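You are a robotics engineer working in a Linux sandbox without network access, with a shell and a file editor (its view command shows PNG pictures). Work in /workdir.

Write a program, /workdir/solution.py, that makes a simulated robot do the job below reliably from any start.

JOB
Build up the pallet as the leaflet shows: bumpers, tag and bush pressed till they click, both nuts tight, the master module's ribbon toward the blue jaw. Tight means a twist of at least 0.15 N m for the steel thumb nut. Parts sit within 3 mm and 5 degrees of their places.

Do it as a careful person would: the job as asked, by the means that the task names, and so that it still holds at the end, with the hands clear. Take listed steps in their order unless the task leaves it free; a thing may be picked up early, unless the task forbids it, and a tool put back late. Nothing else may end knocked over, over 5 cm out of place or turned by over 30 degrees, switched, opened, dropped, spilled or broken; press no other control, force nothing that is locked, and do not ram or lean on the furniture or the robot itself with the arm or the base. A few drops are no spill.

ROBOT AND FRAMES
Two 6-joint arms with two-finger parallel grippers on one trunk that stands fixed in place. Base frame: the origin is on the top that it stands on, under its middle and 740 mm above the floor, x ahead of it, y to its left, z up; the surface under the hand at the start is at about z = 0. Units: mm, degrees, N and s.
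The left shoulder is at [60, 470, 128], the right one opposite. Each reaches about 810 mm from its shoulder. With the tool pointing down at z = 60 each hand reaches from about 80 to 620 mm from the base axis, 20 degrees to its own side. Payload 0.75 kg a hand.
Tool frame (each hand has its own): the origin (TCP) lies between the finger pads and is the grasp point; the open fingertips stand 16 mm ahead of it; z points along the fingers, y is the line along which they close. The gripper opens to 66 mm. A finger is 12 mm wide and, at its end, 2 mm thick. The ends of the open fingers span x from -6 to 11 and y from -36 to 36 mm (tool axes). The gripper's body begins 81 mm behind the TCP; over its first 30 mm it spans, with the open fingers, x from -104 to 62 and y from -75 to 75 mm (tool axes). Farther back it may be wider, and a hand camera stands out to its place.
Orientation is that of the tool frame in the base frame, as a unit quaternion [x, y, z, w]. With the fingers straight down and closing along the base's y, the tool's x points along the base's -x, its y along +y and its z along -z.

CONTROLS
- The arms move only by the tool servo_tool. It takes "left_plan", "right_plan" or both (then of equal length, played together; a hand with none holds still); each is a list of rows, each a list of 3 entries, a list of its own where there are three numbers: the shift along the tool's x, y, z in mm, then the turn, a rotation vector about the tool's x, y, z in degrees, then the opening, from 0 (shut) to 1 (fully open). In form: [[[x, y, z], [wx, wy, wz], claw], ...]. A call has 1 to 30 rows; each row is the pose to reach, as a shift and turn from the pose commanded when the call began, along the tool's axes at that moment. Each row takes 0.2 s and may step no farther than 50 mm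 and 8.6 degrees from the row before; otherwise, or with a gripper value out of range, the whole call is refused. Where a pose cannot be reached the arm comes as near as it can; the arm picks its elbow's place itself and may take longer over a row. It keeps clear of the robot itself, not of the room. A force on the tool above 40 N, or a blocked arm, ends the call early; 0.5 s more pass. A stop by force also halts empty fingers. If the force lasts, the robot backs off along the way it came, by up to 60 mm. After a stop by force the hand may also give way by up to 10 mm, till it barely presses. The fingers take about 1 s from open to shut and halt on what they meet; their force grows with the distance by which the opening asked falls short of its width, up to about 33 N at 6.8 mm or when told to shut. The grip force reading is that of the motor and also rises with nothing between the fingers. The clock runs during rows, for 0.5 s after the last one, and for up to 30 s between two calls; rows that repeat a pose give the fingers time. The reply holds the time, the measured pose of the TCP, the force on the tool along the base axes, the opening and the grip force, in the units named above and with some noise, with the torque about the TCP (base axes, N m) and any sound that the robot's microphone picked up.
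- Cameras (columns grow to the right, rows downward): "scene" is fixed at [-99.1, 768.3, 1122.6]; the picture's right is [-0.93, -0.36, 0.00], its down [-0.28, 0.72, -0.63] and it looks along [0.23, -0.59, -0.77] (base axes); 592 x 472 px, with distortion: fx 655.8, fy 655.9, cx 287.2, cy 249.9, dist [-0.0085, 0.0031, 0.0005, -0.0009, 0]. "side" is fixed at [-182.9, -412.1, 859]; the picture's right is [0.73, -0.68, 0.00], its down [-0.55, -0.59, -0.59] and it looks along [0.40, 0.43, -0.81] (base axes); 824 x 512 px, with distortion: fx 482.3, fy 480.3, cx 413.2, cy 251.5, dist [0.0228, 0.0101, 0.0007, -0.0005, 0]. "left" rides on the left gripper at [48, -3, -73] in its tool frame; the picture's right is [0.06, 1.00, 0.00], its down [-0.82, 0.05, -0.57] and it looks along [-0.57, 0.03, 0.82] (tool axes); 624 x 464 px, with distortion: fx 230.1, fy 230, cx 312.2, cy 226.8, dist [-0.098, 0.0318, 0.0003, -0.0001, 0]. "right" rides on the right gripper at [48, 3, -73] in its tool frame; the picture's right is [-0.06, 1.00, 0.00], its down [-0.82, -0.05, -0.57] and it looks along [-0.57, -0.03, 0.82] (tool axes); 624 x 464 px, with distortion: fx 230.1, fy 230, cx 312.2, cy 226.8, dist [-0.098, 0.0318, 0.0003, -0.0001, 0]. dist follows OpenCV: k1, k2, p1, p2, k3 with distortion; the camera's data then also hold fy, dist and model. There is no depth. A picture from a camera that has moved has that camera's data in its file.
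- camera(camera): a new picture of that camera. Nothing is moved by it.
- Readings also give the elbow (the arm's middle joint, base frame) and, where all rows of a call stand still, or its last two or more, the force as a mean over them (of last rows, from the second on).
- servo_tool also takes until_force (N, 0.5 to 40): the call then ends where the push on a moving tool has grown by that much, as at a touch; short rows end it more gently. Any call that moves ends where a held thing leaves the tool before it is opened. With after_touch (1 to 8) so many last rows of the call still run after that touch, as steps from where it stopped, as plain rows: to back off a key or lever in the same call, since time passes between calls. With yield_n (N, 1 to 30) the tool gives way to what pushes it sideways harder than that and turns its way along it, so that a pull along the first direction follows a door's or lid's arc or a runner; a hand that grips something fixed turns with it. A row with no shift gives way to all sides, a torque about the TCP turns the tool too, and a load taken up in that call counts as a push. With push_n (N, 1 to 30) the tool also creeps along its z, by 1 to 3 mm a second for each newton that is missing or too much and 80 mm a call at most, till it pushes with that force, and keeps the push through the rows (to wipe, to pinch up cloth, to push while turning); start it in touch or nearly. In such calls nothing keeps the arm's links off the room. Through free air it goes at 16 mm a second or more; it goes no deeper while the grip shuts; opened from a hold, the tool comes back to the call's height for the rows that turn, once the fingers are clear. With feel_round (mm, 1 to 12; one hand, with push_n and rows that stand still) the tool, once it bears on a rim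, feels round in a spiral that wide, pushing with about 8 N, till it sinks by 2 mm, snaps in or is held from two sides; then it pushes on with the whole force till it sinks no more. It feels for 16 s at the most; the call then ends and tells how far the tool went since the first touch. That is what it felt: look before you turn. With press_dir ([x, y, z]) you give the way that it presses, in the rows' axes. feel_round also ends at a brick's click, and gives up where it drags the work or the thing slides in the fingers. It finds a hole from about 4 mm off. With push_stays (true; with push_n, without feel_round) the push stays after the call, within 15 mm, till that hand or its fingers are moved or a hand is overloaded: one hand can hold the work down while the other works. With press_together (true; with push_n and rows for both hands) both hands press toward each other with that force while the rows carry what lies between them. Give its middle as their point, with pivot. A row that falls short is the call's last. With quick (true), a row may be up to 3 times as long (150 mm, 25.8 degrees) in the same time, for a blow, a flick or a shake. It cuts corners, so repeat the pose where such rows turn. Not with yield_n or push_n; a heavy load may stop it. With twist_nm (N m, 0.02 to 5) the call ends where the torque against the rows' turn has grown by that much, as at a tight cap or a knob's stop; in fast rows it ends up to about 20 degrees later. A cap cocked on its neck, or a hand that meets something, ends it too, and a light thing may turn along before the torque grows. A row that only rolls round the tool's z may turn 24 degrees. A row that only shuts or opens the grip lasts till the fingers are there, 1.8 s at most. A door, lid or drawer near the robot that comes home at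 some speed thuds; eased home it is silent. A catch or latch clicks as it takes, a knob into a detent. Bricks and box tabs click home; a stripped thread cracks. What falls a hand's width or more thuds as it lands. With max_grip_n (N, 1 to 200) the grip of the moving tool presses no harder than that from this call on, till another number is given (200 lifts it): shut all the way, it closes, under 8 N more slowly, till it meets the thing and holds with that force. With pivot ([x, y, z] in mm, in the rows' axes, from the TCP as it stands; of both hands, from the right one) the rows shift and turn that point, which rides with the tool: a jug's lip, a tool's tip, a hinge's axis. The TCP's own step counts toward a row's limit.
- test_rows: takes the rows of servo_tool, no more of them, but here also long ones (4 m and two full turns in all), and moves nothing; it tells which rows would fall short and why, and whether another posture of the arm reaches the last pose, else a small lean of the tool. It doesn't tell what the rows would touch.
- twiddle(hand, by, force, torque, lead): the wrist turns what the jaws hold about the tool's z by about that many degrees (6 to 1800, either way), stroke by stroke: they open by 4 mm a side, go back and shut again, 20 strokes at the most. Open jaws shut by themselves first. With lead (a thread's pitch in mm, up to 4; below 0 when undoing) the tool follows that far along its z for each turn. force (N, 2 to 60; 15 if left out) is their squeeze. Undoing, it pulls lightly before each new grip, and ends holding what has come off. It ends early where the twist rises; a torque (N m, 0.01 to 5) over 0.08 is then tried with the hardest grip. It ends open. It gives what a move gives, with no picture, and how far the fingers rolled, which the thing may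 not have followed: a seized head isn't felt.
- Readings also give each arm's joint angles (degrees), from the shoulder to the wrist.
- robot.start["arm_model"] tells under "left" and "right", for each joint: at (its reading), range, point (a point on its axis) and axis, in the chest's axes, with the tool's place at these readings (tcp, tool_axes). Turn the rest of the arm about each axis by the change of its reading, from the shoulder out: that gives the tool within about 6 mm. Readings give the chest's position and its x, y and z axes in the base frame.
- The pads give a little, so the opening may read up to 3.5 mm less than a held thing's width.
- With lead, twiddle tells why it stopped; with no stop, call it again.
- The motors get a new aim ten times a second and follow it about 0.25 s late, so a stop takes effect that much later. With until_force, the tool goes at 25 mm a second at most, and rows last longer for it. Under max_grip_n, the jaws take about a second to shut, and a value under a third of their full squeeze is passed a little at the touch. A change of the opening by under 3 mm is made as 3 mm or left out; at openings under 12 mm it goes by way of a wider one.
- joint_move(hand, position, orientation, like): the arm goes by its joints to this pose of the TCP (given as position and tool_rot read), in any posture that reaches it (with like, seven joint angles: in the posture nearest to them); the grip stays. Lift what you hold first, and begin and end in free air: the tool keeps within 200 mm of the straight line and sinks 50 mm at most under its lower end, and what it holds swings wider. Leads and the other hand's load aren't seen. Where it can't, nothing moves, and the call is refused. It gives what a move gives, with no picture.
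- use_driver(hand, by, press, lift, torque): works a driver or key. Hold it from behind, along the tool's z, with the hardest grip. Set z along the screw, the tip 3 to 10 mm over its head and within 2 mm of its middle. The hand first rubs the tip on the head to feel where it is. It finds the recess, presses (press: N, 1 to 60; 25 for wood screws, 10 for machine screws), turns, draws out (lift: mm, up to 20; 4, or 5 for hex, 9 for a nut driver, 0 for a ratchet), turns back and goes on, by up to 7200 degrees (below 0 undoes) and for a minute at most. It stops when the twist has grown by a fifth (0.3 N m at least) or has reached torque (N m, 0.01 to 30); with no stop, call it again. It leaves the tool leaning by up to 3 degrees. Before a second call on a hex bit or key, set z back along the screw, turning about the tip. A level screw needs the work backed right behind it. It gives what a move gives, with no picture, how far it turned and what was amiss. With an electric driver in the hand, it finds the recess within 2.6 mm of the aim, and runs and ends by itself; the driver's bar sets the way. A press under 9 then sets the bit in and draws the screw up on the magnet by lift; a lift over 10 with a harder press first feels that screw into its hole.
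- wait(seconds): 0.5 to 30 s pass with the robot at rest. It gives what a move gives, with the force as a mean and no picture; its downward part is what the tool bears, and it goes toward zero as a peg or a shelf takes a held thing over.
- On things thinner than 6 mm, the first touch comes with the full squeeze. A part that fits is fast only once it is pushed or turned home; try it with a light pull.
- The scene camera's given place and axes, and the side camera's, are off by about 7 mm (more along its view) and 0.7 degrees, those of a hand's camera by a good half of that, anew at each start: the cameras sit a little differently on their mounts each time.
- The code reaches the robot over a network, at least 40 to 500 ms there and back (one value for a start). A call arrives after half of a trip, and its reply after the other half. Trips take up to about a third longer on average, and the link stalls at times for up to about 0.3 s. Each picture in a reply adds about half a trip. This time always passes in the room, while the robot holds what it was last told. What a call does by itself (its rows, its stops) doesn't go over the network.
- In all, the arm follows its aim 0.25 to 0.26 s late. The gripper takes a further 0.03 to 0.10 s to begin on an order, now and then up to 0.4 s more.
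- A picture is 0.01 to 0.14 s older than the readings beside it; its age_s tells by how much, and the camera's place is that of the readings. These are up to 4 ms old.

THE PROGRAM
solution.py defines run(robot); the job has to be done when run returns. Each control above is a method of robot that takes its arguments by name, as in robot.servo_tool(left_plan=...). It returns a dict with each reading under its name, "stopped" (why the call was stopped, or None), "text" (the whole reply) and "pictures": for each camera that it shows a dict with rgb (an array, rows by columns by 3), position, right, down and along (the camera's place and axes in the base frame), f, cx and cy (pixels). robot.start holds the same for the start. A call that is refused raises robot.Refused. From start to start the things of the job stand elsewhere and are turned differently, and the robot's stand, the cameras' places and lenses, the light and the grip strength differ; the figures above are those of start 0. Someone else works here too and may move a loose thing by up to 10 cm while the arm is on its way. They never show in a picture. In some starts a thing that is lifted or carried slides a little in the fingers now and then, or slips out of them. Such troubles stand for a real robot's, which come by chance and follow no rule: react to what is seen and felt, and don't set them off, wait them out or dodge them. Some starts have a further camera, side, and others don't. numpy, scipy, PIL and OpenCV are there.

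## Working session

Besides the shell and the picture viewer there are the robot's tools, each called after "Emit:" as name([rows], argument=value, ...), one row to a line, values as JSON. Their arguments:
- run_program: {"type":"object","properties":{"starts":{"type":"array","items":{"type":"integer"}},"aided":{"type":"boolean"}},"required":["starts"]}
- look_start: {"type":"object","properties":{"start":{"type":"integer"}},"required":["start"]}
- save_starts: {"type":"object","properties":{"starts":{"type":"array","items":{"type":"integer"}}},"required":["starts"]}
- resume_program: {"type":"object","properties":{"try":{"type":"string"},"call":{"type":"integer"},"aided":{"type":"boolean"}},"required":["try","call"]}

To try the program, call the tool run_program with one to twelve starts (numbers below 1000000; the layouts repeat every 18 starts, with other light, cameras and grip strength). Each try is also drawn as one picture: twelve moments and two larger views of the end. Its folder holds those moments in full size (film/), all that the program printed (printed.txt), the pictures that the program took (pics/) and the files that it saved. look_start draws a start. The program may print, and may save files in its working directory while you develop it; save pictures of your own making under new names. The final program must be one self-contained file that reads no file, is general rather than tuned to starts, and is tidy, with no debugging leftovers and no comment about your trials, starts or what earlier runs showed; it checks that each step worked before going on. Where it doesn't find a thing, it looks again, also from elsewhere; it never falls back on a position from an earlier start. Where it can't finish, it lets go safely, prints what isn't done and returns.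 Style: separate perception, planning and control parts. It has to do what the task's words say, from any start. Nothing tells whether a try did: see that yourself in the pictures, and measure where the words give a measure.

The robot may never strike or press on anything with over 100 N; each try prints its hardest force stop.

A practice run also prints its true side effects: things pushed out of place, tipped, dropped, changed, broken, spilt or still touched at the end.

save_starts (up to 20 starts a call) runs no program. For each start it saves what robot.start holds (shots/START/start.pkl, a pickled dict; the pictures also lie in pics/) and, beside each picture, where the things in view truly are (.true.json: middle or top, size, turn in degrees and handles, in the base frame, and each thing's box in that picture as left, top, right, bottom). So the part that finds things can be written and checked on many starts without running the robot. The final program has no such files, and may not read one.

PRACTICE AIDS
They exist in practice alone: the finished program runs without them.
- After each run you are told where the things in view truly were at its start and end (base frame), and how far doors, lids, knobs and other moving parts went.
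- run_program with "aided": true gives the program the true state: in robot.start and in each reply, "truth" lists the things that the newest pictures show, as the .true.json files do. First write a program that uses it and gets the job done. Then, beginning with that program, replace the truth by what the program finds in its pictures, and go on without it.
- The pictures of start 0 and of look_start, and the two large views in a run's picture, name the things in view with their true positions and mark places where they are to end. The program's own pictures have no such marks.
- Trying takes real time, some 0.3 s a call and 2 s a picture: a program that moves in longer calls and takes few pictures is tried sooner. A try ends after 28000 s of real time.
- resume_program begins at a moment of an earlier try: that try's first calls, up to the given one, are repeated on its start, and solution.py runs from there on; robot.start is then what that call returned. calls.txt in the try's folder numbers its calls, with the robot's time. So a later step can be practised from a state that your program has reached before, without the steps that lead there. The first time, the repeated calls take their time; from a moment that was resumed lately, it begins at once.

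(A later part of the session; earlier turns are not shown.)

```bash
cd /workdir; cat src/70_hand.py
```

```text
# ======================================================================================
# Control: what a hand does with parts
# ======================================================================================

class Setback(Exception):
    """Something went other than planned; what was under way has to be begun afresh."""


def raised(T, by):
    return pose((0, 0, by)) @ T


class Hand:
    CLEARANCE = 18.0        # between what is carried and what it passes over
    STIFFNESS = 2.0         # of the arm against a push from below, N per mm
    SWING = 160.0           # how far the wrist rolls either way in a stroke
    PITCH = 1.0             # of the studs' thread
    TIGHT = 0.235           # N m as read, which includes the wrist's friction
    OFFSETS = ((0, 0), (0, 0), (1.1, 0), (-1.1, 0), (0, 1.1), (0, -1.1), (0, 0), (2, 0), (-2, 0))

    def __init__(self, arm, workplace):
        self.arm, self.workplace = arm, workplace
        self.held = None
        self.unloaded = 0.0     # what the arm reads as its bearing in free air

    # ---- moving

    def checked(self, done):
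        if self.held and self.arm.width < self.held.kind.width - 5:
            kind, self.held = self.held.kind, None
            raise Setback("the {} slipped out of the fingers".format(kind.name))
        if not done and self.arm.reply["stopped"]:
            raise Setback("the arm was stopped by a force")
        if not done:
            self.workplace.refused.append((self.arm.side, self.arm.tool))
            raise Setback("the {} arm fell short of its goal".format(self.arm.side))

    def go(self, *goals, **options):
        self.checked(self.arm.move(*goals, **options))
        self.unloaded = self.arm.bearing()

    def travel(self, goal, opening=None):
        """Goes up, across and down, clear of all that lies on the way."""
        start, hanging, radius = self.arm.tool, TIP_Z, 55.0
        if self.held:
            hanging, radius = self.held.pose[2, 3] + 2, max(radius, self.held.kind.radius + 15)
        level = self.workplace.top_along(start[:3, 3], goal[:3, 3], radius)
        level += hanging + self.CLEARANCE
        if start[2, 3] < level - 4:
            self.go(raised(start, level - start[2, 3]), speed=20, rest=0)
        over = raised(goal, max(level - goal[2, 3], 0))
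        self.go(over, speed=36, opening=opening)
        if level > goal[2, 3]:
            self.go(goal, speed=20)

    def load(self):
        return self.arm.bearing() - self.unloaded

    def miss(self, goal):
        """The shift and the turn about the upright from the goal to the held part, or to
        the tool if none is held."""
        here = self.arm.tool @ self.held.pose if self.held else self.arm.tool
        return here[:3, 3] - goal[:3, 3], yaw_of(here @ inverse(goal))

    def lower(self, goal, most, stride=2.5, patience=3, gate=None):
        """Steps down to the goal, steering towards it and pressing with about `most` newtons
        at most; ends at a click, too. It passes the height `gate` only when well in line.
        Returns how far above the goal it ended."""
        sounds, wound = len(self.arm.sounds), np.zeros(3)
        for _ in range(30):
            (x, y, height), spin = self.miss(goal)
            spare = most - self.load()
            patience -= spare < 1.5
            trace("  low", np.r_[x, y, height, spin], self.load(), self.arm.tool[2, 3] - self.arm.calibration.tool(self.arm.side, self.arm.aim)[2, 3], self.arm.sounds[sounds:])  #dev
            if height < 0.4 or patience < 0 or self.clicked(sounds):
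                break
            down = min(stride, height + 0.6, max(spare / self.STIFFNESS, -1))
            if gate is not None and height > gate and np.hypot(x, y) > 1.5:
                down = min(down, max(height - gate - 2, 0))
            steer = np.array([-x, -y, -spin])
            if self.load() > 3.5:       # in touch, steering only winds up the arm's springs
                steer = np.clip(wound + steer, -2.5, 2.5) - wound
                wound += steer
            self.checked(self.arm.nudge((*steer[:2], -down), steer[2]))
        return self.miss(goal)[0][2]

    def settle(self, goal):
        """Brings the tool close to a goal in free air."""
        self.go(goal, speed=5)
        for _ in range(4):
            shift = self.miss(goal)[0]
            trace("  centre", shift)  #dev
            if norm(shift * (1, 1, 0.5)) < 1.0:
                break
            self.checked(self.arm.nudge(-shift))

    def ease(self):
        """Nearly stops pressing down, without pulling."""
        for _ in range(3):
            if self.load() < 5:
                break
            self.arm.nudge((0, 0, (self.load() - 3) / (1.1 * self.STIFFNESS)))

    def clicked(self, since):
        """Whether a part was heard to snap in, and not to pop out again."""
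        heard = " ".join(self.arm.sounds[since:])
        return heard.rfind("snap") > heard.rfind("pop")

    # ---- taking and letting go

    def confirm(self, part, slip):
        view = self.arm.look()
        if not self.workplace.see_again(view, part, slip):
            self.workplace.loose.remove(part)
            self.workplace.see_parts(view, [part.kind])
            raise Setback("the {} isn't where it was seen".format(part.kind.name))

    def pick(self, transfer):
        part, kind = transfer.part, transfer.part.kind
        turned = flat_pose(0, 0, 0, transfer.source_turn)

        def grasp(height=0.0):
            return raised(grasp_on(kind, part.pose @ turned, transfer.grip), height)

        opening = min(kind.width + PICK_GAP, FULL_OPENING)
        self.travel(grasp(60), opening)
        self.confirm(part, 4.0)
        self.go(grasp(kind.height - kind.hold + 8))
        self.confirm(part, 1.0)
        self.go(grasp(2.5), speed=10)
        self.lower(grasp(), 6, patience=0)
        self.arm.set_opening(0)
        trace("closed", self.arm.width, twist_between(grasp(), self.arm.tool))  #dev
        self.workplace.loose.remove(part)
        if not -4.5 < self.arm.width - kind.width < 2:
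            self.arm.set_opening(opening)
            raise Setback("the fingers didn't close on the {}".format(kind.name))
        self.held = Held(kind, inverse(grasp_on(kind, np.eye(4), transfer.grip)),
                         self.arm.tool, part.pose @ turned)

    def let_go(self):
        kind, self.held = self.held.kind, None
        self.ease()
        self.arm.set_opening(min(kind.width + RELEASE_GAP, FULL_OPENING))
        self.go(raised(self.arm.tool, kind.height + 18), speed=12)

    def holding_at(self, goal, height=0.0):
        """The tool's pose that puts the held part at this height over the goal."""
        return raised(goal, height) @ inverse(self.held.pose)

    def set_down(self, spot):
        kind = self.held.kind
        self.travel(self.holding_at(spot, 25))
        self.workplace.see_held(self.arm.look(), self.held)
        self.go(self.holding_at(spot, 9), speed=8)
        self.lower(raised(spot, -15), 5, patience=0)
        part = Part(kind, self.arm.tool @ self.held.pose, variances(1, 1, 1, 1, 1, 1), 1.0)
        self.workplace.loose.append(part)
        self.let_go()

    # ---- mounting

    def look_at(self, step):
        """Measures the held part, the pallet and the step's seat in one picture."""
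        view, workplace, in_hand = self.arm.look(), self.workplace, []
        if self.held:
            if not workplace.see_held(view, self.held):
                raise Setback("the {} doesn't lie right in the fingers".format(step.kind.name))
            in_hand = [(self.held.kind.shape, view.tool @ self.held.pose)]
        if not workplace.see_pallet(view, in_hand):
            raise Setback("the pallet isn't where it was seen")
        if step.host:
            workplace.see_host(view, step, in_hand)
        return view

    def insert(self, step, seat_turn):
        """Brings the held part onto its guides and down to its seat; a nut is given its
        first turn."""
        def seat(x=0.0, y=0.0):
            return self.workplace.seat(step) @ flat_pose(0, 0, 0, seat_turn) @ pose((x, y, 0))

        entry = step.entry - step.seat[2, 3]
        self.travel(self.holding_at(seat(), entry + 22))
        self.workplace.calibration.loosen(0, self.arm.side)
        self.look_at(step)
        for attempt, offset in enumerate(self.OFFSETS):
            self.go(self.holding_at(seat(*offset), entry + 11), speed=12)
            self.go(self.holding_at(seat(*offset), entry + 4), speed=5)
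            self.look_at(step)
            if self.push_in(step, seat(*offset), entry, attempt):
                return
            self.ease()
            if step.finish == "screw":
                self.arm.roll(-10)
            height = self.miss(seat())[0][2]
            self.go(raised(self.arm.tool, entry + 8 - height), speed=8)
        raise Setback("the {} doesn't go in".format(step))

    def push_in(self, step, seat, entry, attempt):
        """One try at it, from just above the guides; tells whether the part went down."""
        goal = raised(seat, entry - 4)
        short = self.lower(goal, 7, patience=2, gate=4)
        in_line = norm(self.miss(goal)[0][:2]) < 1.2
        if step.finish == "screw":
            trace("seated", step.kind.name[-6:], self.miss(raised(seat, 6))[0])  #dev
            if short < 1.9 or short < 4.5 and in_line:
                self.arm.roll(min(self.SWING - self.arm.rolled, 60), pace=10, twist_nm=0.1)
                return True
            return False
        clicks = step.finish == "click"
        if short > (3.0 if clicks and in_line and attempt > 1 else 1.9):
            return False
        short = self.lower(raised(seat, -6), 18 if clicks else 6, 4.0, 1) - 6
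        if short > 2.2:
            short = self.lower(raised(seat, -6), 18 if clicks else 11, 2.0, 4) - 6
        trace("seated", step.kind.name[-6:], self.miss(seat)[0])  #dev
        return short < 3.0

    def press(self, step, turn_by):
        """Presses on the top of a part with both fingertips."""
        def top(height):
            seat = self.workplace.seat(step) @ flat_pose(0, 0, 0, turn_by)
            return seat @ pose((TIP_X, 0, step.kind.height + TIP_Z + height)) @ DOWN

        self.travel(top(22), step.kind.width - 5)
        self.look_at(step)
        self.go(top(6), speed=5)
        sounds = len(self.arm.sounds)
        self.lower(top(-8), 6, patience=0, gate=9)
        while self.load() < 27 and not self.clicked(sounds) and self.miss(top(-4))[0][2] > 0:
            self.checked(self.arm.nudge((0, 0, -min(3, (30 - self.load()) / self.STIFFNESS))))
            trace("  press", self.miss(top(0))[0], self.load(), self.arm.reply.get("heard"))  #dev
        if not self.clicked(sounds):
            self.arm.push(30)
        trace("pushed", self.miss(top(0))[0], self.arm.bearing(), self.arm.reply.get("heard"))  #dev
        self.go(raised(self.arm.tool, 28), speed=12, opening=step.kind.width + RELEASE_GAP)

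    def screw(self, step):
        """Turns a nut down stroke by stroke till it stops, then slowly with a fresh grip;
        tells whether it took the twist that makes it tight."""
        arm, kind = self.arm, step.kind
        height, twist, stopped = step.entry - step.seat[2, 3] - 1.5, 0.0, False

        def grip(above=0.0):
            middle = self.workplace.seat(step)[:3, 3]
            middle[2] += max(height, 0) + kind.hold + 0.5 + TIP_Z + above
            return hand_pose(middle, arm.chain.heading(middle) + self.SWING)

        self.travel(grip(25), kind.width + RELEASE_GAP)
        self.look_at(step)
        for _ in range(16):
            self.settle(grip())
            arm.set_opening(0)
            if arm.width < kind.width - 6:
                break
            start = arm.rolled
            if stopped:
                twist = self.twist_slowly()
                stopped = twist > self.TIGHT / 2
            else:
                stopped = not arm.roll(self.SWING - start, pace=12, twist_nm=0.08)
            height -= self.PITCH * (arm.rolled - start) / 360
            trace("stroke", stopped, arm.rolled - start, twist, arm.width, height, self.miss(grip())[0])  #dev
            arm.set_opening(kind.width + RELEASE_GAP)
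            if twist > self.TIGHT:
                break
            arm.roll(-self.SWING - arm.rolled)
            self.look_at(step)
        arm.set_opening(kind.width + RELEASE_GAP)
        self.go(raised(arm.tool, 30), speed=12)
        return twist > self.TIGHT

    def twist_slowly(self):
        """Rolls on in small steps, over the knurls if need be; returns the twist reached."""
        twists = []
        while len(twists) < 11 and max(twists, default=0) < 1.4 * self.TIGHT:
            self.arm.roll(3, pace=3)
            twists.append(self.arm.torque[2])
        trace("twists", np.array(twists) * 100)  #dev
        return float(np.mean(sorted(twists)[-2:]))
```

```bash
cd /workdir; cat src/80_builder.py
```

```text
# ======================================================================================
# The job
# ======================================================================================

SIDES = {"left": 1, "right": -1}


class DeadEnd(Exception):
    """The job can't go on."""


class Builder:
    ATTEMPTS = 6        # setbacks allowed within one stage

    def __init__(self, robot):
        start = robot.start
        chest = np.array(start["chest position"], float)
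        chains = {side: Chain(start["arm_model"][side], chest) for side in SIDES}
        mounts = {}
        for side in SIDES:
            rotation = Rotation.from_quat(start[side + "_tool_rot"]).as_matrix()
            tool = pose(start[side + "_position"], rotation)
            mounts[side] = inverse(tool) @ Picture(start["pictures"][side]).given
        self.calibration = Calibration(chains, mounts)
        self.workplace = Workplace(self.calibration)
        self.planner = Planner(self.workplace, chains)
        self.hands = {side: Hand(Arm(robot, side, chains[side], self.calibration), self.workplace)
                      for side in SIDES}
        self.out = set(SIDES)       # the hands that aren't parked
        self.stages = leaflet()
        self.done = set()

    # ---- the two hands

    def park(self, side):
        hand = self.hands[side]
        hand.travel(hand_pose((280, 430 * SIDES[side], 170), 0))
        self.out.discard(side)

    def hand(self, side):
        """A hand, with the other one out of its way."""
        for other in self.out - {side}:
            self.park(other)
        self.out.add(side)
        return self.hands[side]

    def view_from(self, side, goal):
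        hand = self.hand(side)
        hand.travel(goal, FULL_OPENING)
        return hand.arm.look()

    # ---- finding the pallet and the parts

    def overviews(self):
        for x in (260, 200, 320):
            for y in (40, -40, 150, -150):
                yield self.view_from("left" if y > 0 else "right", hand_pose((x, y, 200), 0))

    def locate_pallet(self, first_views):
        for view in itertools.chain(first_views, self.overviews()):
            fit = find_pallet(view, self.workplace.base_shape)
            if fit:
                return fit.placed
        raise DeadEnd("the pallet isn't to be seen")

    def regain_pallet(self):
        if not any(self.workplace.find_pallet_anew(view) for view in self.overviews()):
            raise DeadEnd("the pallet isn't to be seen")

    def calibrate(self, side):
        """Looks at the pallet from several sides, to learn where the hand truly is."""
        chain, centre = self.hands[side].arm.chain, self.workplace.pallet[:3, 3]
        heading = chain.heading(centre)
        out, across, up = turn((0, 0, heading)).T
        centre = centre - out * max(chain.span(centre) - 500, 0)
        views = []
        for reach, height, roll, lean in ((10, 150, 0, 0 * out), (-60, 130, 0, -20 * across),
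                                          (0, 110, 90, 18 * out), (10, 100, -90, -18 * out),
                                          (-20, 100, 150 * SIDES[side], 5 * across)):
            view = self.view_from(side, hand_pose(centre + reach * out + height * up,
                                                  heading + roll, lean))
            if views and view.sight_pallet(self.workplace.base_shape):
                views.append(view)
                continue
            fit = find_pallet(view, self.workplace.base_shape)
            if fit:
                self.calibration.add(side, view.angles, fit)
                views.append(view)
        trace("calibrated", side, len(views), self.calibration._own(side), self.calibration.values[-3:])  #dev
        if len(views) < 3:
            raise DeadEnd("the {} hand doesn't see the pallet".format(side))
        return views

    def survey(self, side):
        """Notes the parts that lie on one side of the pallet."""
        y, found = self.workplace.pallet[1, 3] + 300 * SIDES[side], []
        for x in (320, 195):
            found += self.workplace.see_parts(self.view_from(side, hand_pose((x, y, 170), 0)), KINDS)
        if found:
            x, y, _ = np.median([part.position for part in found], axis=0)
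            self.workplace.see_parts(self.view_from(side, hand_pose((x + 15, y, 130), 0)), KINDS)

    def get_bearings(self, start):
        views = [hand.arm.view_in(start) for hand in self.hands.values()]
        for view in views:
            view.sight_fingers()
        self.calibration.expect_pallet(self.locate_pallet(views))
        views = []
        for side in SIDES:
            views += self.calibrate(side)
            self.survey(side)
        self.workplace.see_table(views)
        trace("loose", [(p.kind.name[-6:], p.position, p.support) for p in self.workplace.loose])  #dev

    def search(self, kind):
        """Looks for a part of this kind, first where the hands are, then all over the table."""
        def views():
            for side in list(self.out):
                x, y, _ = self.hands[side].arm.tool[:3, 3]
                yield self.view_from(side, hand_pose((x, y, 140), 0))
            for height, yaw in ((150, 0), (110, 25)):
                for y in (300, 150, 450, 0, -150, -300, -450):
                    for x in (180, 320):
                        yield self.view_from("left" if y >= 0 else "right",
                                             hand_pose((x, y, height), yaw))

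        if not any(self.workplace.see_parts(view, [kind]) for view in views()):
            raise DeadEnd("no {} is to be seen".format(kind.name))

    # ---- building

    def mount(self, hand, transfer):
        step, sounds = transfer.step, len(hand.arm.sounds)
        hand.insert(step, transfer.seat_turn)
        hand.let_go()
        self.inspect(hand, step, 6.0 if step.finish == "screw" else 0.0)
        if step.finish is None or step.finish == "click" and hand.clicked(sounds):
            self.done.add(step)

    def finish(self, step):
        """Presses a mounted part till it clicks, or tightens it."""
        side, turn_by = self.planner.stance(step)
        trace("=====", side, "finish", step)  #dev
        hand = self.hand(side)
        if step.finish == "click":
            sounds = len(hand.arm.sounds)
            hand.press(step, turn_by)
            if not hand.clicked(sounds):
                raise Setback("the {} doesn't click".format(step))
        elif not hand.screw(step):
            raise Setback("the {} isn't tight".format(step))
        self.inspect(hand, step)
        self.done.add(step)

    def inspect(self, hand, step, height=0.0):
        """Checks that a step's part sits in its place, or at this height over it."""
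        workplace = self.workplace
        workplace.mounted.setdefault(step, inverse(workplace.pallet) @ workplace.seat(step))
        part = workplace.see_at_seat(hand.look_at(step), step, height)
        checkpoint("truth", hand, step)  #dev
        if part:
            off = twist_between(workplace.seat(step), part.pose)
            if step.finish == "screw" or (norm(off[:2]) < 2.5 and off[2] < 3.5
                                          and tilt_of(part.pose) < 6):
                workplace.mount(step, part.pose)
                return
            workplace.loose.append(part)
        del workplace.mounted[step]
        raise Setback("the {} doesn't sit in its place".format(step))

    def advance(self, steps):
        """Finishes one of these steps, or mounts its part, or brings a part within reach."""
        self.put_back()
        if not self.workplace.pallet_known:
            self.regain_pallet()
        for step in steps:
            if step in self.workplace.mounted:
                return self.finish(step)
        transfer = self.planner.next_transfer(steps)
        if transfer is None:
            return self.search(steps[0].kind)
        trace("=====", transfer.side, transfer.step or ("relay", transfer.spot[:2, 3]), transfer.part.position, transfer.cost)  #dev
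        hand = self.hand(transfer.side)
        hand.pick(transfer)
        if transfer.step:
            self.mount(hand, transfer)
        else:
            hand.set_down(transfer.spot)

    def put_back(self):
        """Returns a part that is still held to where it was taken from."""
        for hand in self.hands.values():
            if hand.held:
                hand.set_down(hand.held.origin)

    def build(self):
        for stage in self.stages:
            for _ in range(self.ATTEMPTS + 3 * len(stage)):
                steps = [step for step in stage if step not in self.done]
                if not steps:
                    break
                checkpoint("state", self)  #dev
                try:
                    self.advance(steps)
                except Setback as setback:
                    print("Trying again:", setback)
            if any(step not in self.workplace.mounted for step in stage):
                raise DeadEnd("too many setbacks")

    def withdraw(self):
        """Lets go of what is held and takes the hands out of the way."""
        for _ in range(3):
            try:
                self.put_back()
                for side in list(self.out):
                    self.park(side)
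                return
            except Setback as setback:
                print("While withdrawing:", setback)


def run(robot):
    builder = Builder(robot)
    try:
        builder.get_bearings(robot.start)
        builder.build()
    except (DeadEnd, Setback, robot.Refused) as reason:
        print("Giving up:", reason)
    builder.withdraw()
    left = [str(step) for stage in builder.stages for step in stage if step not in builder.done]
    print("Not done: " + ", ".join(left) if left else "The pallet is built up.")
```

```bash
cd /workdir; cat src/10_geometry.py src/20_models.py src/25_parts.py
```

```text
import itertools

import cv2
import numpy as np
from scipy.spatial import ConvexHull
from scipy.spatial.transform import Rotation

# ======================================================================================
# Geometry. A pose is a 4 x 4 matrix, a twist is (shift in mm, turn in degrees).
# ======================================================================================

RAD = np.pi / 180


def pose(position=(0, 0, 0), rotation=None):
    T = np.eye(4)
    T[:3, 3] = position
    if rotation is not None:
        T[:3, :3] = rotation
    return T


def turn(vector):
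    return cv2.Rodrigues(np.asarray(vector, float) * RAD)[0]


def turn_vector(rotation):
    return Rotation.from_matrix(rotation).as_rotvec(degrees=True)


def flat_pose(x, y, z=0.0, yaw=0.0):
    return pose((x, y, z), turn((0, 0, yaw)))


def inverse(T):
    return pose(-T[:3, :3].T @ T[:3, 3], T[:3, :3].T)


def carry(T, points):
    return np.asarray(points, float) @ T[:3, :3].T + T[:3, 3]


def nudged(T, twist):
    """The pose shifted along and turned about its own axes."""
    return T @ pose(twist[:3], turn(twist[3:]))


def twist_between(A, B):
    """The twist in A's axes that takes A to B."""
    D = inverse(A) @ B
    return np.r_[D[:3, 3], turn_vector(D[:3, :3])]


def cross_matrix(v):
    return np.array([[0, -v[2], v[1]], [v[2], 0, -v[0]], [-v[1], v[0], 0]])


def twist_map(T):
    """Takes a twist in T's own axes to the same motion in the axes that T is given in."""
    R = T[:3, :3]
    return np.block([[R, cross_matrix(T[:3, 3]) @ R * RAD], [np.zeros((3, 3)), R]])


def yaw_of(T):
    return np.arctan2(T[1, 0] - T[0, 1], T[0, 0] + T[1, 1]) / RAD


def tilt_of(T):
    return np.arccos(np.clip(T[2, 2], -1, 1)) / RAD


def wrap(angle, period=360.0):
    return (angle + period / 2) % period - period / 2


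def norm(v):
    return float(np.linalg.norm(v))


class Shape:
    """A rigid thing: the edges that a camera can see of it and the solids that hide things.
    Its edges count from about the given contrast on."""

    def __init__(self, contrast=9.0):
        self.contrast = contrast
        self.lines, self.circles, self.flanks = [], [], []
        self.drums, self.hulls = [], []

    def line(self, a, b):
        self.lines.append((np.array(a, float), np.array(b, float)))
        return self

    def circle(self, x, y, z, radius):
        self.circles.append((x, y, z, radius))
        return self

    def rectangle(self, x, y, z, length, width):
        corners = [(x + i * length / 2, y + j * width / 2, z)
                   for i, j in ((-1, -1), (1, -1), (1, 1), (-1, 1))]
        for k in range(4):
            self.line(corners[k], corners[(k + 1) % 4])
        return self

    def hull(self, points):
        self.hulls.append(np.unique(ConvexHull(points).equations.round(6), axis=0))
        return self

    def drum(self, x, y, bottom, top, radius, edges="top side foot"):
        self.drums.append((x, y, bottom, top, radius))
        if "top" in edges:
            self.circle(x, y, top, radius)
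        if "foot" in edges:
            self.circle(x, y, bottom, radius)
        if "side" in edges:
            self.flanks.append((x, y, bottom, top, radius))
        return self

    def block(self, x, y, bottom, top, length, width, edges="top side foot"):
        plan = [(x + i * length / 2, y + j * width / 2) for i in (-1, 1) for j in (-1, 1)]
        self.hull([(a, b, z) for a, b in plan for z in (bottom, top)])
        if "top" in edges:
            self.rectangle(x, y, top, length, width)
        if "foot" in edges:
            self.rectangle(x, y, bottom, length, width)
        if "side" in edges:
            for a, b in plan:
                self.line((a, b, bottom), (a, b, top))
        return self

    def add(self, other, placed):
        """Takes in another shape that stands upright at the given pose."""
        def moved(x, y):
            return tuple(carry(placed, (x, y, 0))[:2])
        lift, back = placed[2, 3], inverse(placed)
        self.lines += [(carry(placed, a), carry(placed, b)) for a, b in other.lines]
        self.circles += [(*moved(x, y), z + lift, r) for x, y, z, r in other.circles]
        for own, theirs in ((self.flanks, other.flanks), (self.drums, other.drums)):
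            own += [(*moved(x, y), low + lift, high + lift, r) for x, y, low, high, r in theirs]
        self.hulls += [planes @ back for planes in other.hulls]
        return self

    def edge_points(self, eye, pitch):
        """Points on the edges, `pitch` radians apart as seen from `eye`, with their tangents
        and the number of their edge."""
        lines = list(self.lines)
        for x, y, bottom, top, radius in self.flanks:
            reach = np.hypot(eye[0] - x, eye[1] - y)
            if reach > 1.2 * radius:
                bearing, spread = np.arctan2(eye[1] - y, eye[0] - x), np.arccos(radius / reach)
                for angle in (bearing - spread, bearing + spread):
                    a, b = x + radius * np.cos(angle), y + radius * np.sin(angle)
                    lines.append((np.array([a, b, bottom]), np.array([a, b, top])))
        points, tangents = [], []
        for a, b in lines:
            sight = (a + b) / 2 - eye
            count = int(norm(np.cross(b - a, sight)) / (sight @ sight) / pitch)
            share = np.arange(1, count) / max(count, 1)
            points.append(a + share[:, None] * (b - a))
            tangents.append(np.tile((b - a) / norm(b - a), (len(share), 1)))
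        for x, y, z, radius in self.circles:
            count = max(8, int(2 * np.pi * radius / norm(eye - (x, y, z)) / pitch))
            angle = np.arange(count) * 2 * np.pi / count
            spokes = np.c_[np.cos(angle), np.sin(angle), np.zeros(count)]
            points.append(spokes * radius + (x, y, z))
            tangents.append(np.cross((0, 0, 1), spokes))
        numbers = np.repeat(np.arange(len(points)), [len(p) for p in points])
        return np.vstack(points), np.vstack(tangents), numbers

    def hides(self, points, eye, margin):
        """Whether the solids, grown by `margin`, lie between each point and the eye."""
        ray = eye - points
        ray = np.where(np.abs(ray) < 1e-9, 1e-9, ray)
        hidden = np.zeros(len(points), bool)
        for x, y, bottom, top, radius in self.drums:
            offset = points[:, :2] - (x, y)
            a, b = (ray[:, :2] ** 2).sum(1), (offset * ray[:, :2]).sum(1)
            square = b * b - a * ((offset ** 2).sum(1) - (radius + margin) ** 2)
            root = np.sqrt(np.maximum(square, 0))
            ends = (np.array([[bottom - margin], [top + margin]]) - points[:, 2]) / ray[:, 2]
            enter = np.maximum.reduce([(-b - root) / a, ends.min(0), np.zeros(len(a))])
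            leave = np.minimum.reduce([(-b + root) / a, ends.max(0), np.ones(len(a))])
            hidden |= enter < leave
        for planes in self.hulls:
            rate = ray @ planes[:, :3].T
            rate = np.where(np.abs(rate) < 1e-9, 1e-9, rate)
            meet = (margin - planes[:, 3] - points @ planes[:, :3].T) / rate
            enter = np.where(rate < 0, meet, 0).max(1).clip(0, None)
            leave = np.where(rate > 0, meet, 1).min(1).clip(None, 1)
            hidden |= enter < leave
        return hidden

    def clearance(self, points):
        """About how far each point lies outside the solids."""
        gap = np.full(len(points), np.inf)
        for x, y, bottom, top, radius in self.drums:
            sideways = np.hypot(points[:, 0] - x, points[:, 1] - y) - radius
            gap = np.minimum(gap, np.maximum.reduce([sideways, points[:, 2] - top,
                                                     bottom - points[:, 2]]))
        for planes in self.hulls:
            gap = np.minimum(gap, (points @ planes[:, :3].T + planes[:, 3]).max(1))
        return gap


class Chain:
    """The six moving joints of an arm."""

    JOINTS = [0, 1, 3, 4, 5, 6]
    REACH = 599.0       # from the shoulder to the wrist, with the elbow still a little bent

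    def __init__(self, model, chest):
        self.rest = np.array(model["at"], float)[self.JOINTS]
        self.limits = np.array(model["range"], float)[self.JOINTS]
        self.points = np.array(model["point"], float)[self.JOINTS] + chest
        axes = np.array(model["axis"], float)[self.JOINTS]
        self.axes = axes / np.linalg.norm(axes, axis=1, keepdims=True)
        self.tool = pose(np.array(model["tcp"]) + chest,
                         Rotation.from_matrix(np.array(model["tool_axes"]).T).as_matrix())
        self.shoulder = self.points[1]
        self.wrist = carry(inverse(self.tool), self.points[4])
        self.roll_sign = np.sign(self.axes[5] @ self.tool[:3, 2])

    def forward(self, angles):
        """The tool's pose, and its twist in base axes for a degree of each joint."""
        R, shift = np.eye(3), np.zeros(3)
        axes, points = np.empty((6, 3)), np.empty((6, 3))
        for k in range(6):
            axes[k], points[k] = R @ self.axes[k], R @ self.points[k] + shift
            R = R @ turn(self.axes[k] * (angles[k] - self.rest[k]))
            shift = points[k] - R @ self.points[k]
        T = pose(shift, R) @ self.tool
        return T, np.vstack([np.cross(axes, T[:3, 3] - points).T * RAD, axes.T])

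    def place(self, angles):
        return self.forward(angles)[0]

    def slack(self, goal):
        """How much farther out the goal could lie."""
        offset = carry(goal, self.wrist) - self.shoulder
        return np.sqrt(max(self.REACH ** 2 - offset[2] ** 2, 0)) - norm(offset[:2])

    def solve(self, goal, angles):
        """The joint angles near the given ones that reach the goal, or come near it."""
        outward = turn((0, 0, self.heading(carry(goal, self.wrist))))[:, 0]
        goal = pose(outward * min(self.slack(goal), 0)) @ goal
        angles = np.array(angles, float)
        for _ in range(60):
            T, J = self.forward(angles)
            miss = np.r_[goal[:3, 3] - T[:3, 3], turn_vector(goal[:3, :3] @ T[:3, :3].T)]
            step = np.linalg.solve(J.T @ J + 1e-4 * np.eye(6), J.T @ miss)
            size = np.abs(step).max()
            angles += step * min(1.0, 15 / max(size, 1e-9))
            angles[2] = max(angles[2], 20.0)
            if size < 1e-3:
                break
        return angles

    def heading(self, position):
        return np.arctan2(position[1] - self.shoulder[1], position[0] - self.shoulder[0]) / RAD

    def span(self, position):
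        return norm(np.asarray(position)[:2] - self.shoulder[:2])


# ======================================================================================
# What is known beforehand: the gripper, the pallet and the parts (mm)
# ======================================================================================

DOWN = pose(rotation=np.diag([-1.0, 1.0, -1.0]))
FULL_OPENING = 66.0
TIP_Z = 16.0        # the fingertips along the tool's z
TIP_X = 3.4         # the middle of their ends along the tool's x


def hand_pose(position, yaw, lean=(0, 0, 0)):
    """The tool pointing down, then leant about the base's axes. At yaw 0 its camera looks
    ahead."""
    return pose(position, turn(lean) @ turn((0, 0, yaw))) @ DOWN


def gripper_shape(opening):
    shape = Shape()
    for side in (1, -1):
        def at(x, y, z):
            return x, side * (opening / 2 + y), z
        shape.line(at(8.35, 2.02, 16), at(15.55, 17.79, -20))
        shape.line(at(8.35, -0.08, 16), at(-1.44, -0.08, 16))
        shape.line(at(-1.44, -0.08, 16), at(-21.62, 5.6, -39))
        shape.hull([at(x, y, 16) for x in (8.35, -1.44) for y in (0, 2)]
                   + [at(x, y, -45) for x in (20.5, -23.8) for y in (6.2, 28.7)])
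        shape.hull([at(x, y, -31) for x in (18.5, -20) for y in (4.8, 24)]
                   + [at(x, y, z) for x in (26.5, -35) for y in (6, 42) for z in (-38, -100)])
    return shape


DECK = 14.0         # the pallet's top


def pallet_shape():
    shape = Shape().block(0, 0, 2, DECK - 0.8, 159.6, 159.6)
    for i in (1, -1):
        for j in (1, -1):
            shape.drum(66 * i, 66 * j, DECK, 22, 4, "").circle(66 * i, 66 * j, 23, 2.9)
        shape.drum(58 * i, 0, DECK, 43, 3, "").drum(58 * i, 0, 43, 48.5, 3, "side")
        shape.circle(58 * i, 0, 49.3, 2.7)
    for x in (17, 35):
        shape.drum(x, -58, DECK, 21.5, 2, "").circle(x, -58, 23, 1.15)
    shape.drum(-26, -58, DECK, 17.9, 15.3, "top").drum(0, 58, DECK, 17.9, 14.35, "top")
    return shape.circle(-70, -38, DECK + 0.1, 4.5)


def insert_shape():
    shape = Shape().block(0, 0, 0, 9.8, 44, 32, "foot").rectangle(0, 0, 13.5, 44, 32)
    for i in (1, -1):
        shape.block(20 * i, 0, 0, 13.3, 4, 32, "").block(0, 14 * i, 0, 13.3, 44, 4, "")
        shape.circle(10 * i, 0, 9.8, 2.5)
        for j in (1, -1):
            shape.line((22 * i, 16 * j, 0), (22 * i, 16 * j, 13.5))
    return shape


def plate_shape():
    shape = Shape().block(0, 0, 0, 8, 142, 54).circle(-62, -19, 8, 4.4)
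    for x, y in ((-21.75, 0), (-1.75, 0), (19.25, 9), (19.25, -9)):
        shape.drum(x, y, 8, 17, 2, "")
    return shape.circle(58, 0, 8, 3.5).circle(-58, 0, 8, 3.5)


def module_shape():
    shape = Shape(7.0).block(0, 0, 0, 1.8, 33.6, 21.6, "foot")
    shape.block(0, 0, 1.8, 11.4, 31.7, 20.2, "top foot").block(12, 2.7, 11, 24, 5, 5, "")
    shape.drum(3.8, 0, 11.4, 14.9, 7.9, "top").drum(3.8, 0, 14.9, 26.3, 4.8, "top")
    return shape.rectangle(-10.5, 4.4, 11.4, 10.3, 7.2).rectangle(-10.3, -5, 11.4, 9.6, 7.8)


class Paint:
    """Spots on a part and the ranges of their warmth (red against blue), greenness and
    brightness."""

    def __init__(self, x, y, z, radius, warmth, green, bright=(0, 255)):
        angle = np.arange(12) * np.pi / 6
        self.spots = np.c_[x + radius * np.cos(angle), y + radius * np.sin(angle), np.full(12, z)]
        self.ranges = np.array([warmth, green, bright], float)

    def suits(self, colour):
        red, green, blue = colour
        total = red + green + blue + 1e-3
        measures = np.array([(red - blue) / total, (green - (red + blue) / 2) / total, total / 3])
        return bool(((measures >= self.ranges[:, 0]) & (measures <= self.ranges[:, 1])).all())


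GREY = (-0.07, 0.09), (-0.04, 0.04), (75, 255)
BLUE = (-0.5, -0.17), (-0.12, 0.02)
ORANGE = (0.18, 0.6), (-0.12, 0.085)


class Kind:
    """A kind of part. `face` is the height of the face it is known by from above, `period`
    the turn after which it looks the same (0: it is round), `width` what lies between the
    fingers, which close along its y, and `hold` the fingertips' height above its foot.
    A sighting counts if the share `least` of its edges is borne out."""

    def __init__(self, name, shape, paints, least, size, face, period, width, hold):
        self.name, self.shape, self.paints, self.least = name, shape, paints, least
        self.length, self.breadth, self.height = size
        self.face, self.period, self.width, self.hold = face, period, width, hold
        self.radius = np.hypot(*size[:2]) / 2 if period else size[0] / 2


BUMPER = Kind("corner bumper",
              Shape().drum(0, 0, 0, 12.9, 12.0).drum(0, 0, 12.9, 14, 11.1, ""),
              [Paint(0, 0, 14, 6, (0.1, 0.5), (0.055, 0.2))], 0.55, (24, 24, 14), 13, 0, 24, 3.5)
TARGET = Kind("switch target",
              Shape().block(0, 0, 0, 11.9, 30, 14).circle(9, 0, 11.9, 2.5).circle(-9, 0, 11.9, 2.5),
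              [Paint(0, 0, 12, 4, *GREY)], 0.6, (30, 14, 12), 12, 180, 14, 3)
TAG = Kind("data tag",
           Shape().drum(0, 0, 0, 12, 11.9).circle(0, 0, 13, 8.1).circle(0, 0, 13, 6.3),
           [Paint(0, 0, 13, 10, *BLUE)], 0.55, (24, 24, 13), 13, 0, 24, 5.5)
BUSH = Kind("sleeve bush", Shape().drum(0, 0, 1.2, 14, 11.05),
            [Paint(0, 0, 14, 10, (0.04, 0.4), (0.01, 0.12))], 0.55, (22, 22, 14), 14, 0, 22, 5.5)
PILLAR = Kind("spacer pillar", Shape().drum(0, 0, 0, 20, 8.9).circle(0, 0, 20, 3.3),
              [Paint(0, 0, 20, 6, (-0.03, 0.15), (-0.02, 0.06), (120, 255))],
              0.52, (18, 18, 20), 20, 0, 18, 5)
PLATE = Kind("nest plate", plate_shape(),
             [Paint(0, 0, 8, 24, *GREY), Paint(-62, -19, 8, 1.5, (0.12, 0.6), (-0.15, 0.085))],
             0.42, (142, 54, 17), 8, 360, 54, 2)
NUT = Kind("steel thumb nut", Shape().drum(0, 0, 4.5, 15, 12.3).circle(0, 0, 15, 3.1),
           [Paint(0, 0, 15, 8, *GREY)], 0.42, (26, 26, 15), 15, 0, 26, 5)
JAW = Kind("jaw block",
           Shape().block(0, 0, 0, 20.8, 15, 30).circle(0, 9, 20.8, 2.5).circle(0, -9, 20.8, 2.5),
           [Paint(0, 0, 21, 4, *BLUE)], 0.55, (15, 30, 21), 21, 180, 30, 6)
INSERT = Kind("nest insert", insert_shape(), [Paint(0, 0, 9.8, 5, *ORANGE)],
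              0.55, (44, 32, 14), 12, 180, 32, 3)
MODULE = Kind("master module", module_shape(),
              [Paint(12.5, -6.5, 11.4, 1.8, (0.08, 0.6), (-0.25, 0.01)),
               Paint(-10.5, 4.4, 11.4, 2.7, (-0.07, 0.16), (-0.07, 0.04), (90, 255)),
               Paint(-10.3, -5, 11.4, 3, (-0.1, 0.15), (0.01, 0.4), (0, 150))],
              0.45, (34, 22, 27), 11.4, 360, 22, 5.5)
SLEEVE = Kind("lens sleeve", Shape(4.0).drum(0, 0, 0.4, 23, 7.5).circle(0, 0, 23, 5.4),
              [Paint(0, 0, 23, 6.2, (-0.12, 0.12), (-0.06, 0.06), (0, 100))],
              0.6, (15, 15, 23), 23, 0, 15, 13)
KINDS = (BUMPER, TARGET, TAG, BUSH, PILLAR, PLATE, NUT, JAW, INSERT, MODULE, SLEEVE)


class Part:
    """A part with its pose in the base frame, the covariance of that pose, and how well
    the last picture of it bore the pose out."""

    def __init__(self, kind, placed, spread, support):
        self.kind, self.pose, self.spread, self.support = kind, placed, spread, support

    @property
    def position(self):
        return self.pose[:3, 3]

    @property
    def merit(self):
        """Decides between sightings in one place; a large part explains more."""
        return self.support * self.kind.radius ** 0.3


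class Held:
    """A part between the fingers: its pose in the tool's axes, as meant and as it is, how well
    a picture bore that out, and where the part was taken from."""

    def __init__(self, kind, meant, tool, origin):
        self.kind, self.meant, self.origin = kind, meant, origin
        self.pose, self.support = inverse(tool) @ origin, None
        self.pose = self.squared()

    def squared(self):
        """The pose, with the part flat against the fingers and midway between them."""
        return nudged(self.meant, twist_between(self.meant, self.pose) * (1, 0, 1, 0, 1, 0))


class Step:
    """A part's seat in the pallet's axes, the height at which the part first meets what
    guides it there, how it is finished, and the earlier step whose part carries the seat."""

    def __init__(self, kind, seat, entry, finish=None, host=None):
        self.kind, self.seat, self.entry = kind, pose(seat), entry
        self.finish, self.host = finish, host

    def __str__(self):
        return "{} at ({:g}, {:g})".format(self.kind.name, *self.seat[:2, 3])


def leaflet():
    """The leaflet's stages in their order. Within a stage the order is free."""
    bush = Step(BUSH, (0, 58, DECK), 17.9, "click")
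    plate = Step(PLATE, (0, 0, 34), 49.3)
    insert = Step(INSERT, (-11.75, 0, 42), 51, host=plate)
    return [[Step(BUMPER, (x, y, DECK), 23, "click") for x in (-66, 66) for y in (-66, 66)],
            [Step(TARGET, (26, -58, DECK), 23)],
            [Step(TAG, (-26, -58, DECK), 17.9, "click")],
            [bush],
            [Step(PILLAR, (x, 0, DECK), 49.3) for x in (-58, 58)],
            [plate],
            [Step(NUT, (x, 0, 42), 49.3, "screw") for x in (-58, 58)],
            [insert],
            [Step(JAW, (19.25, 0, 42), 51, host=plate)],
            [Step(MODULE, (-11.75, 0, 51.8), 55.5, host=insert)],
            [Step(SLEEVE, (0, 58, 17), 28, host=bush)]]
```

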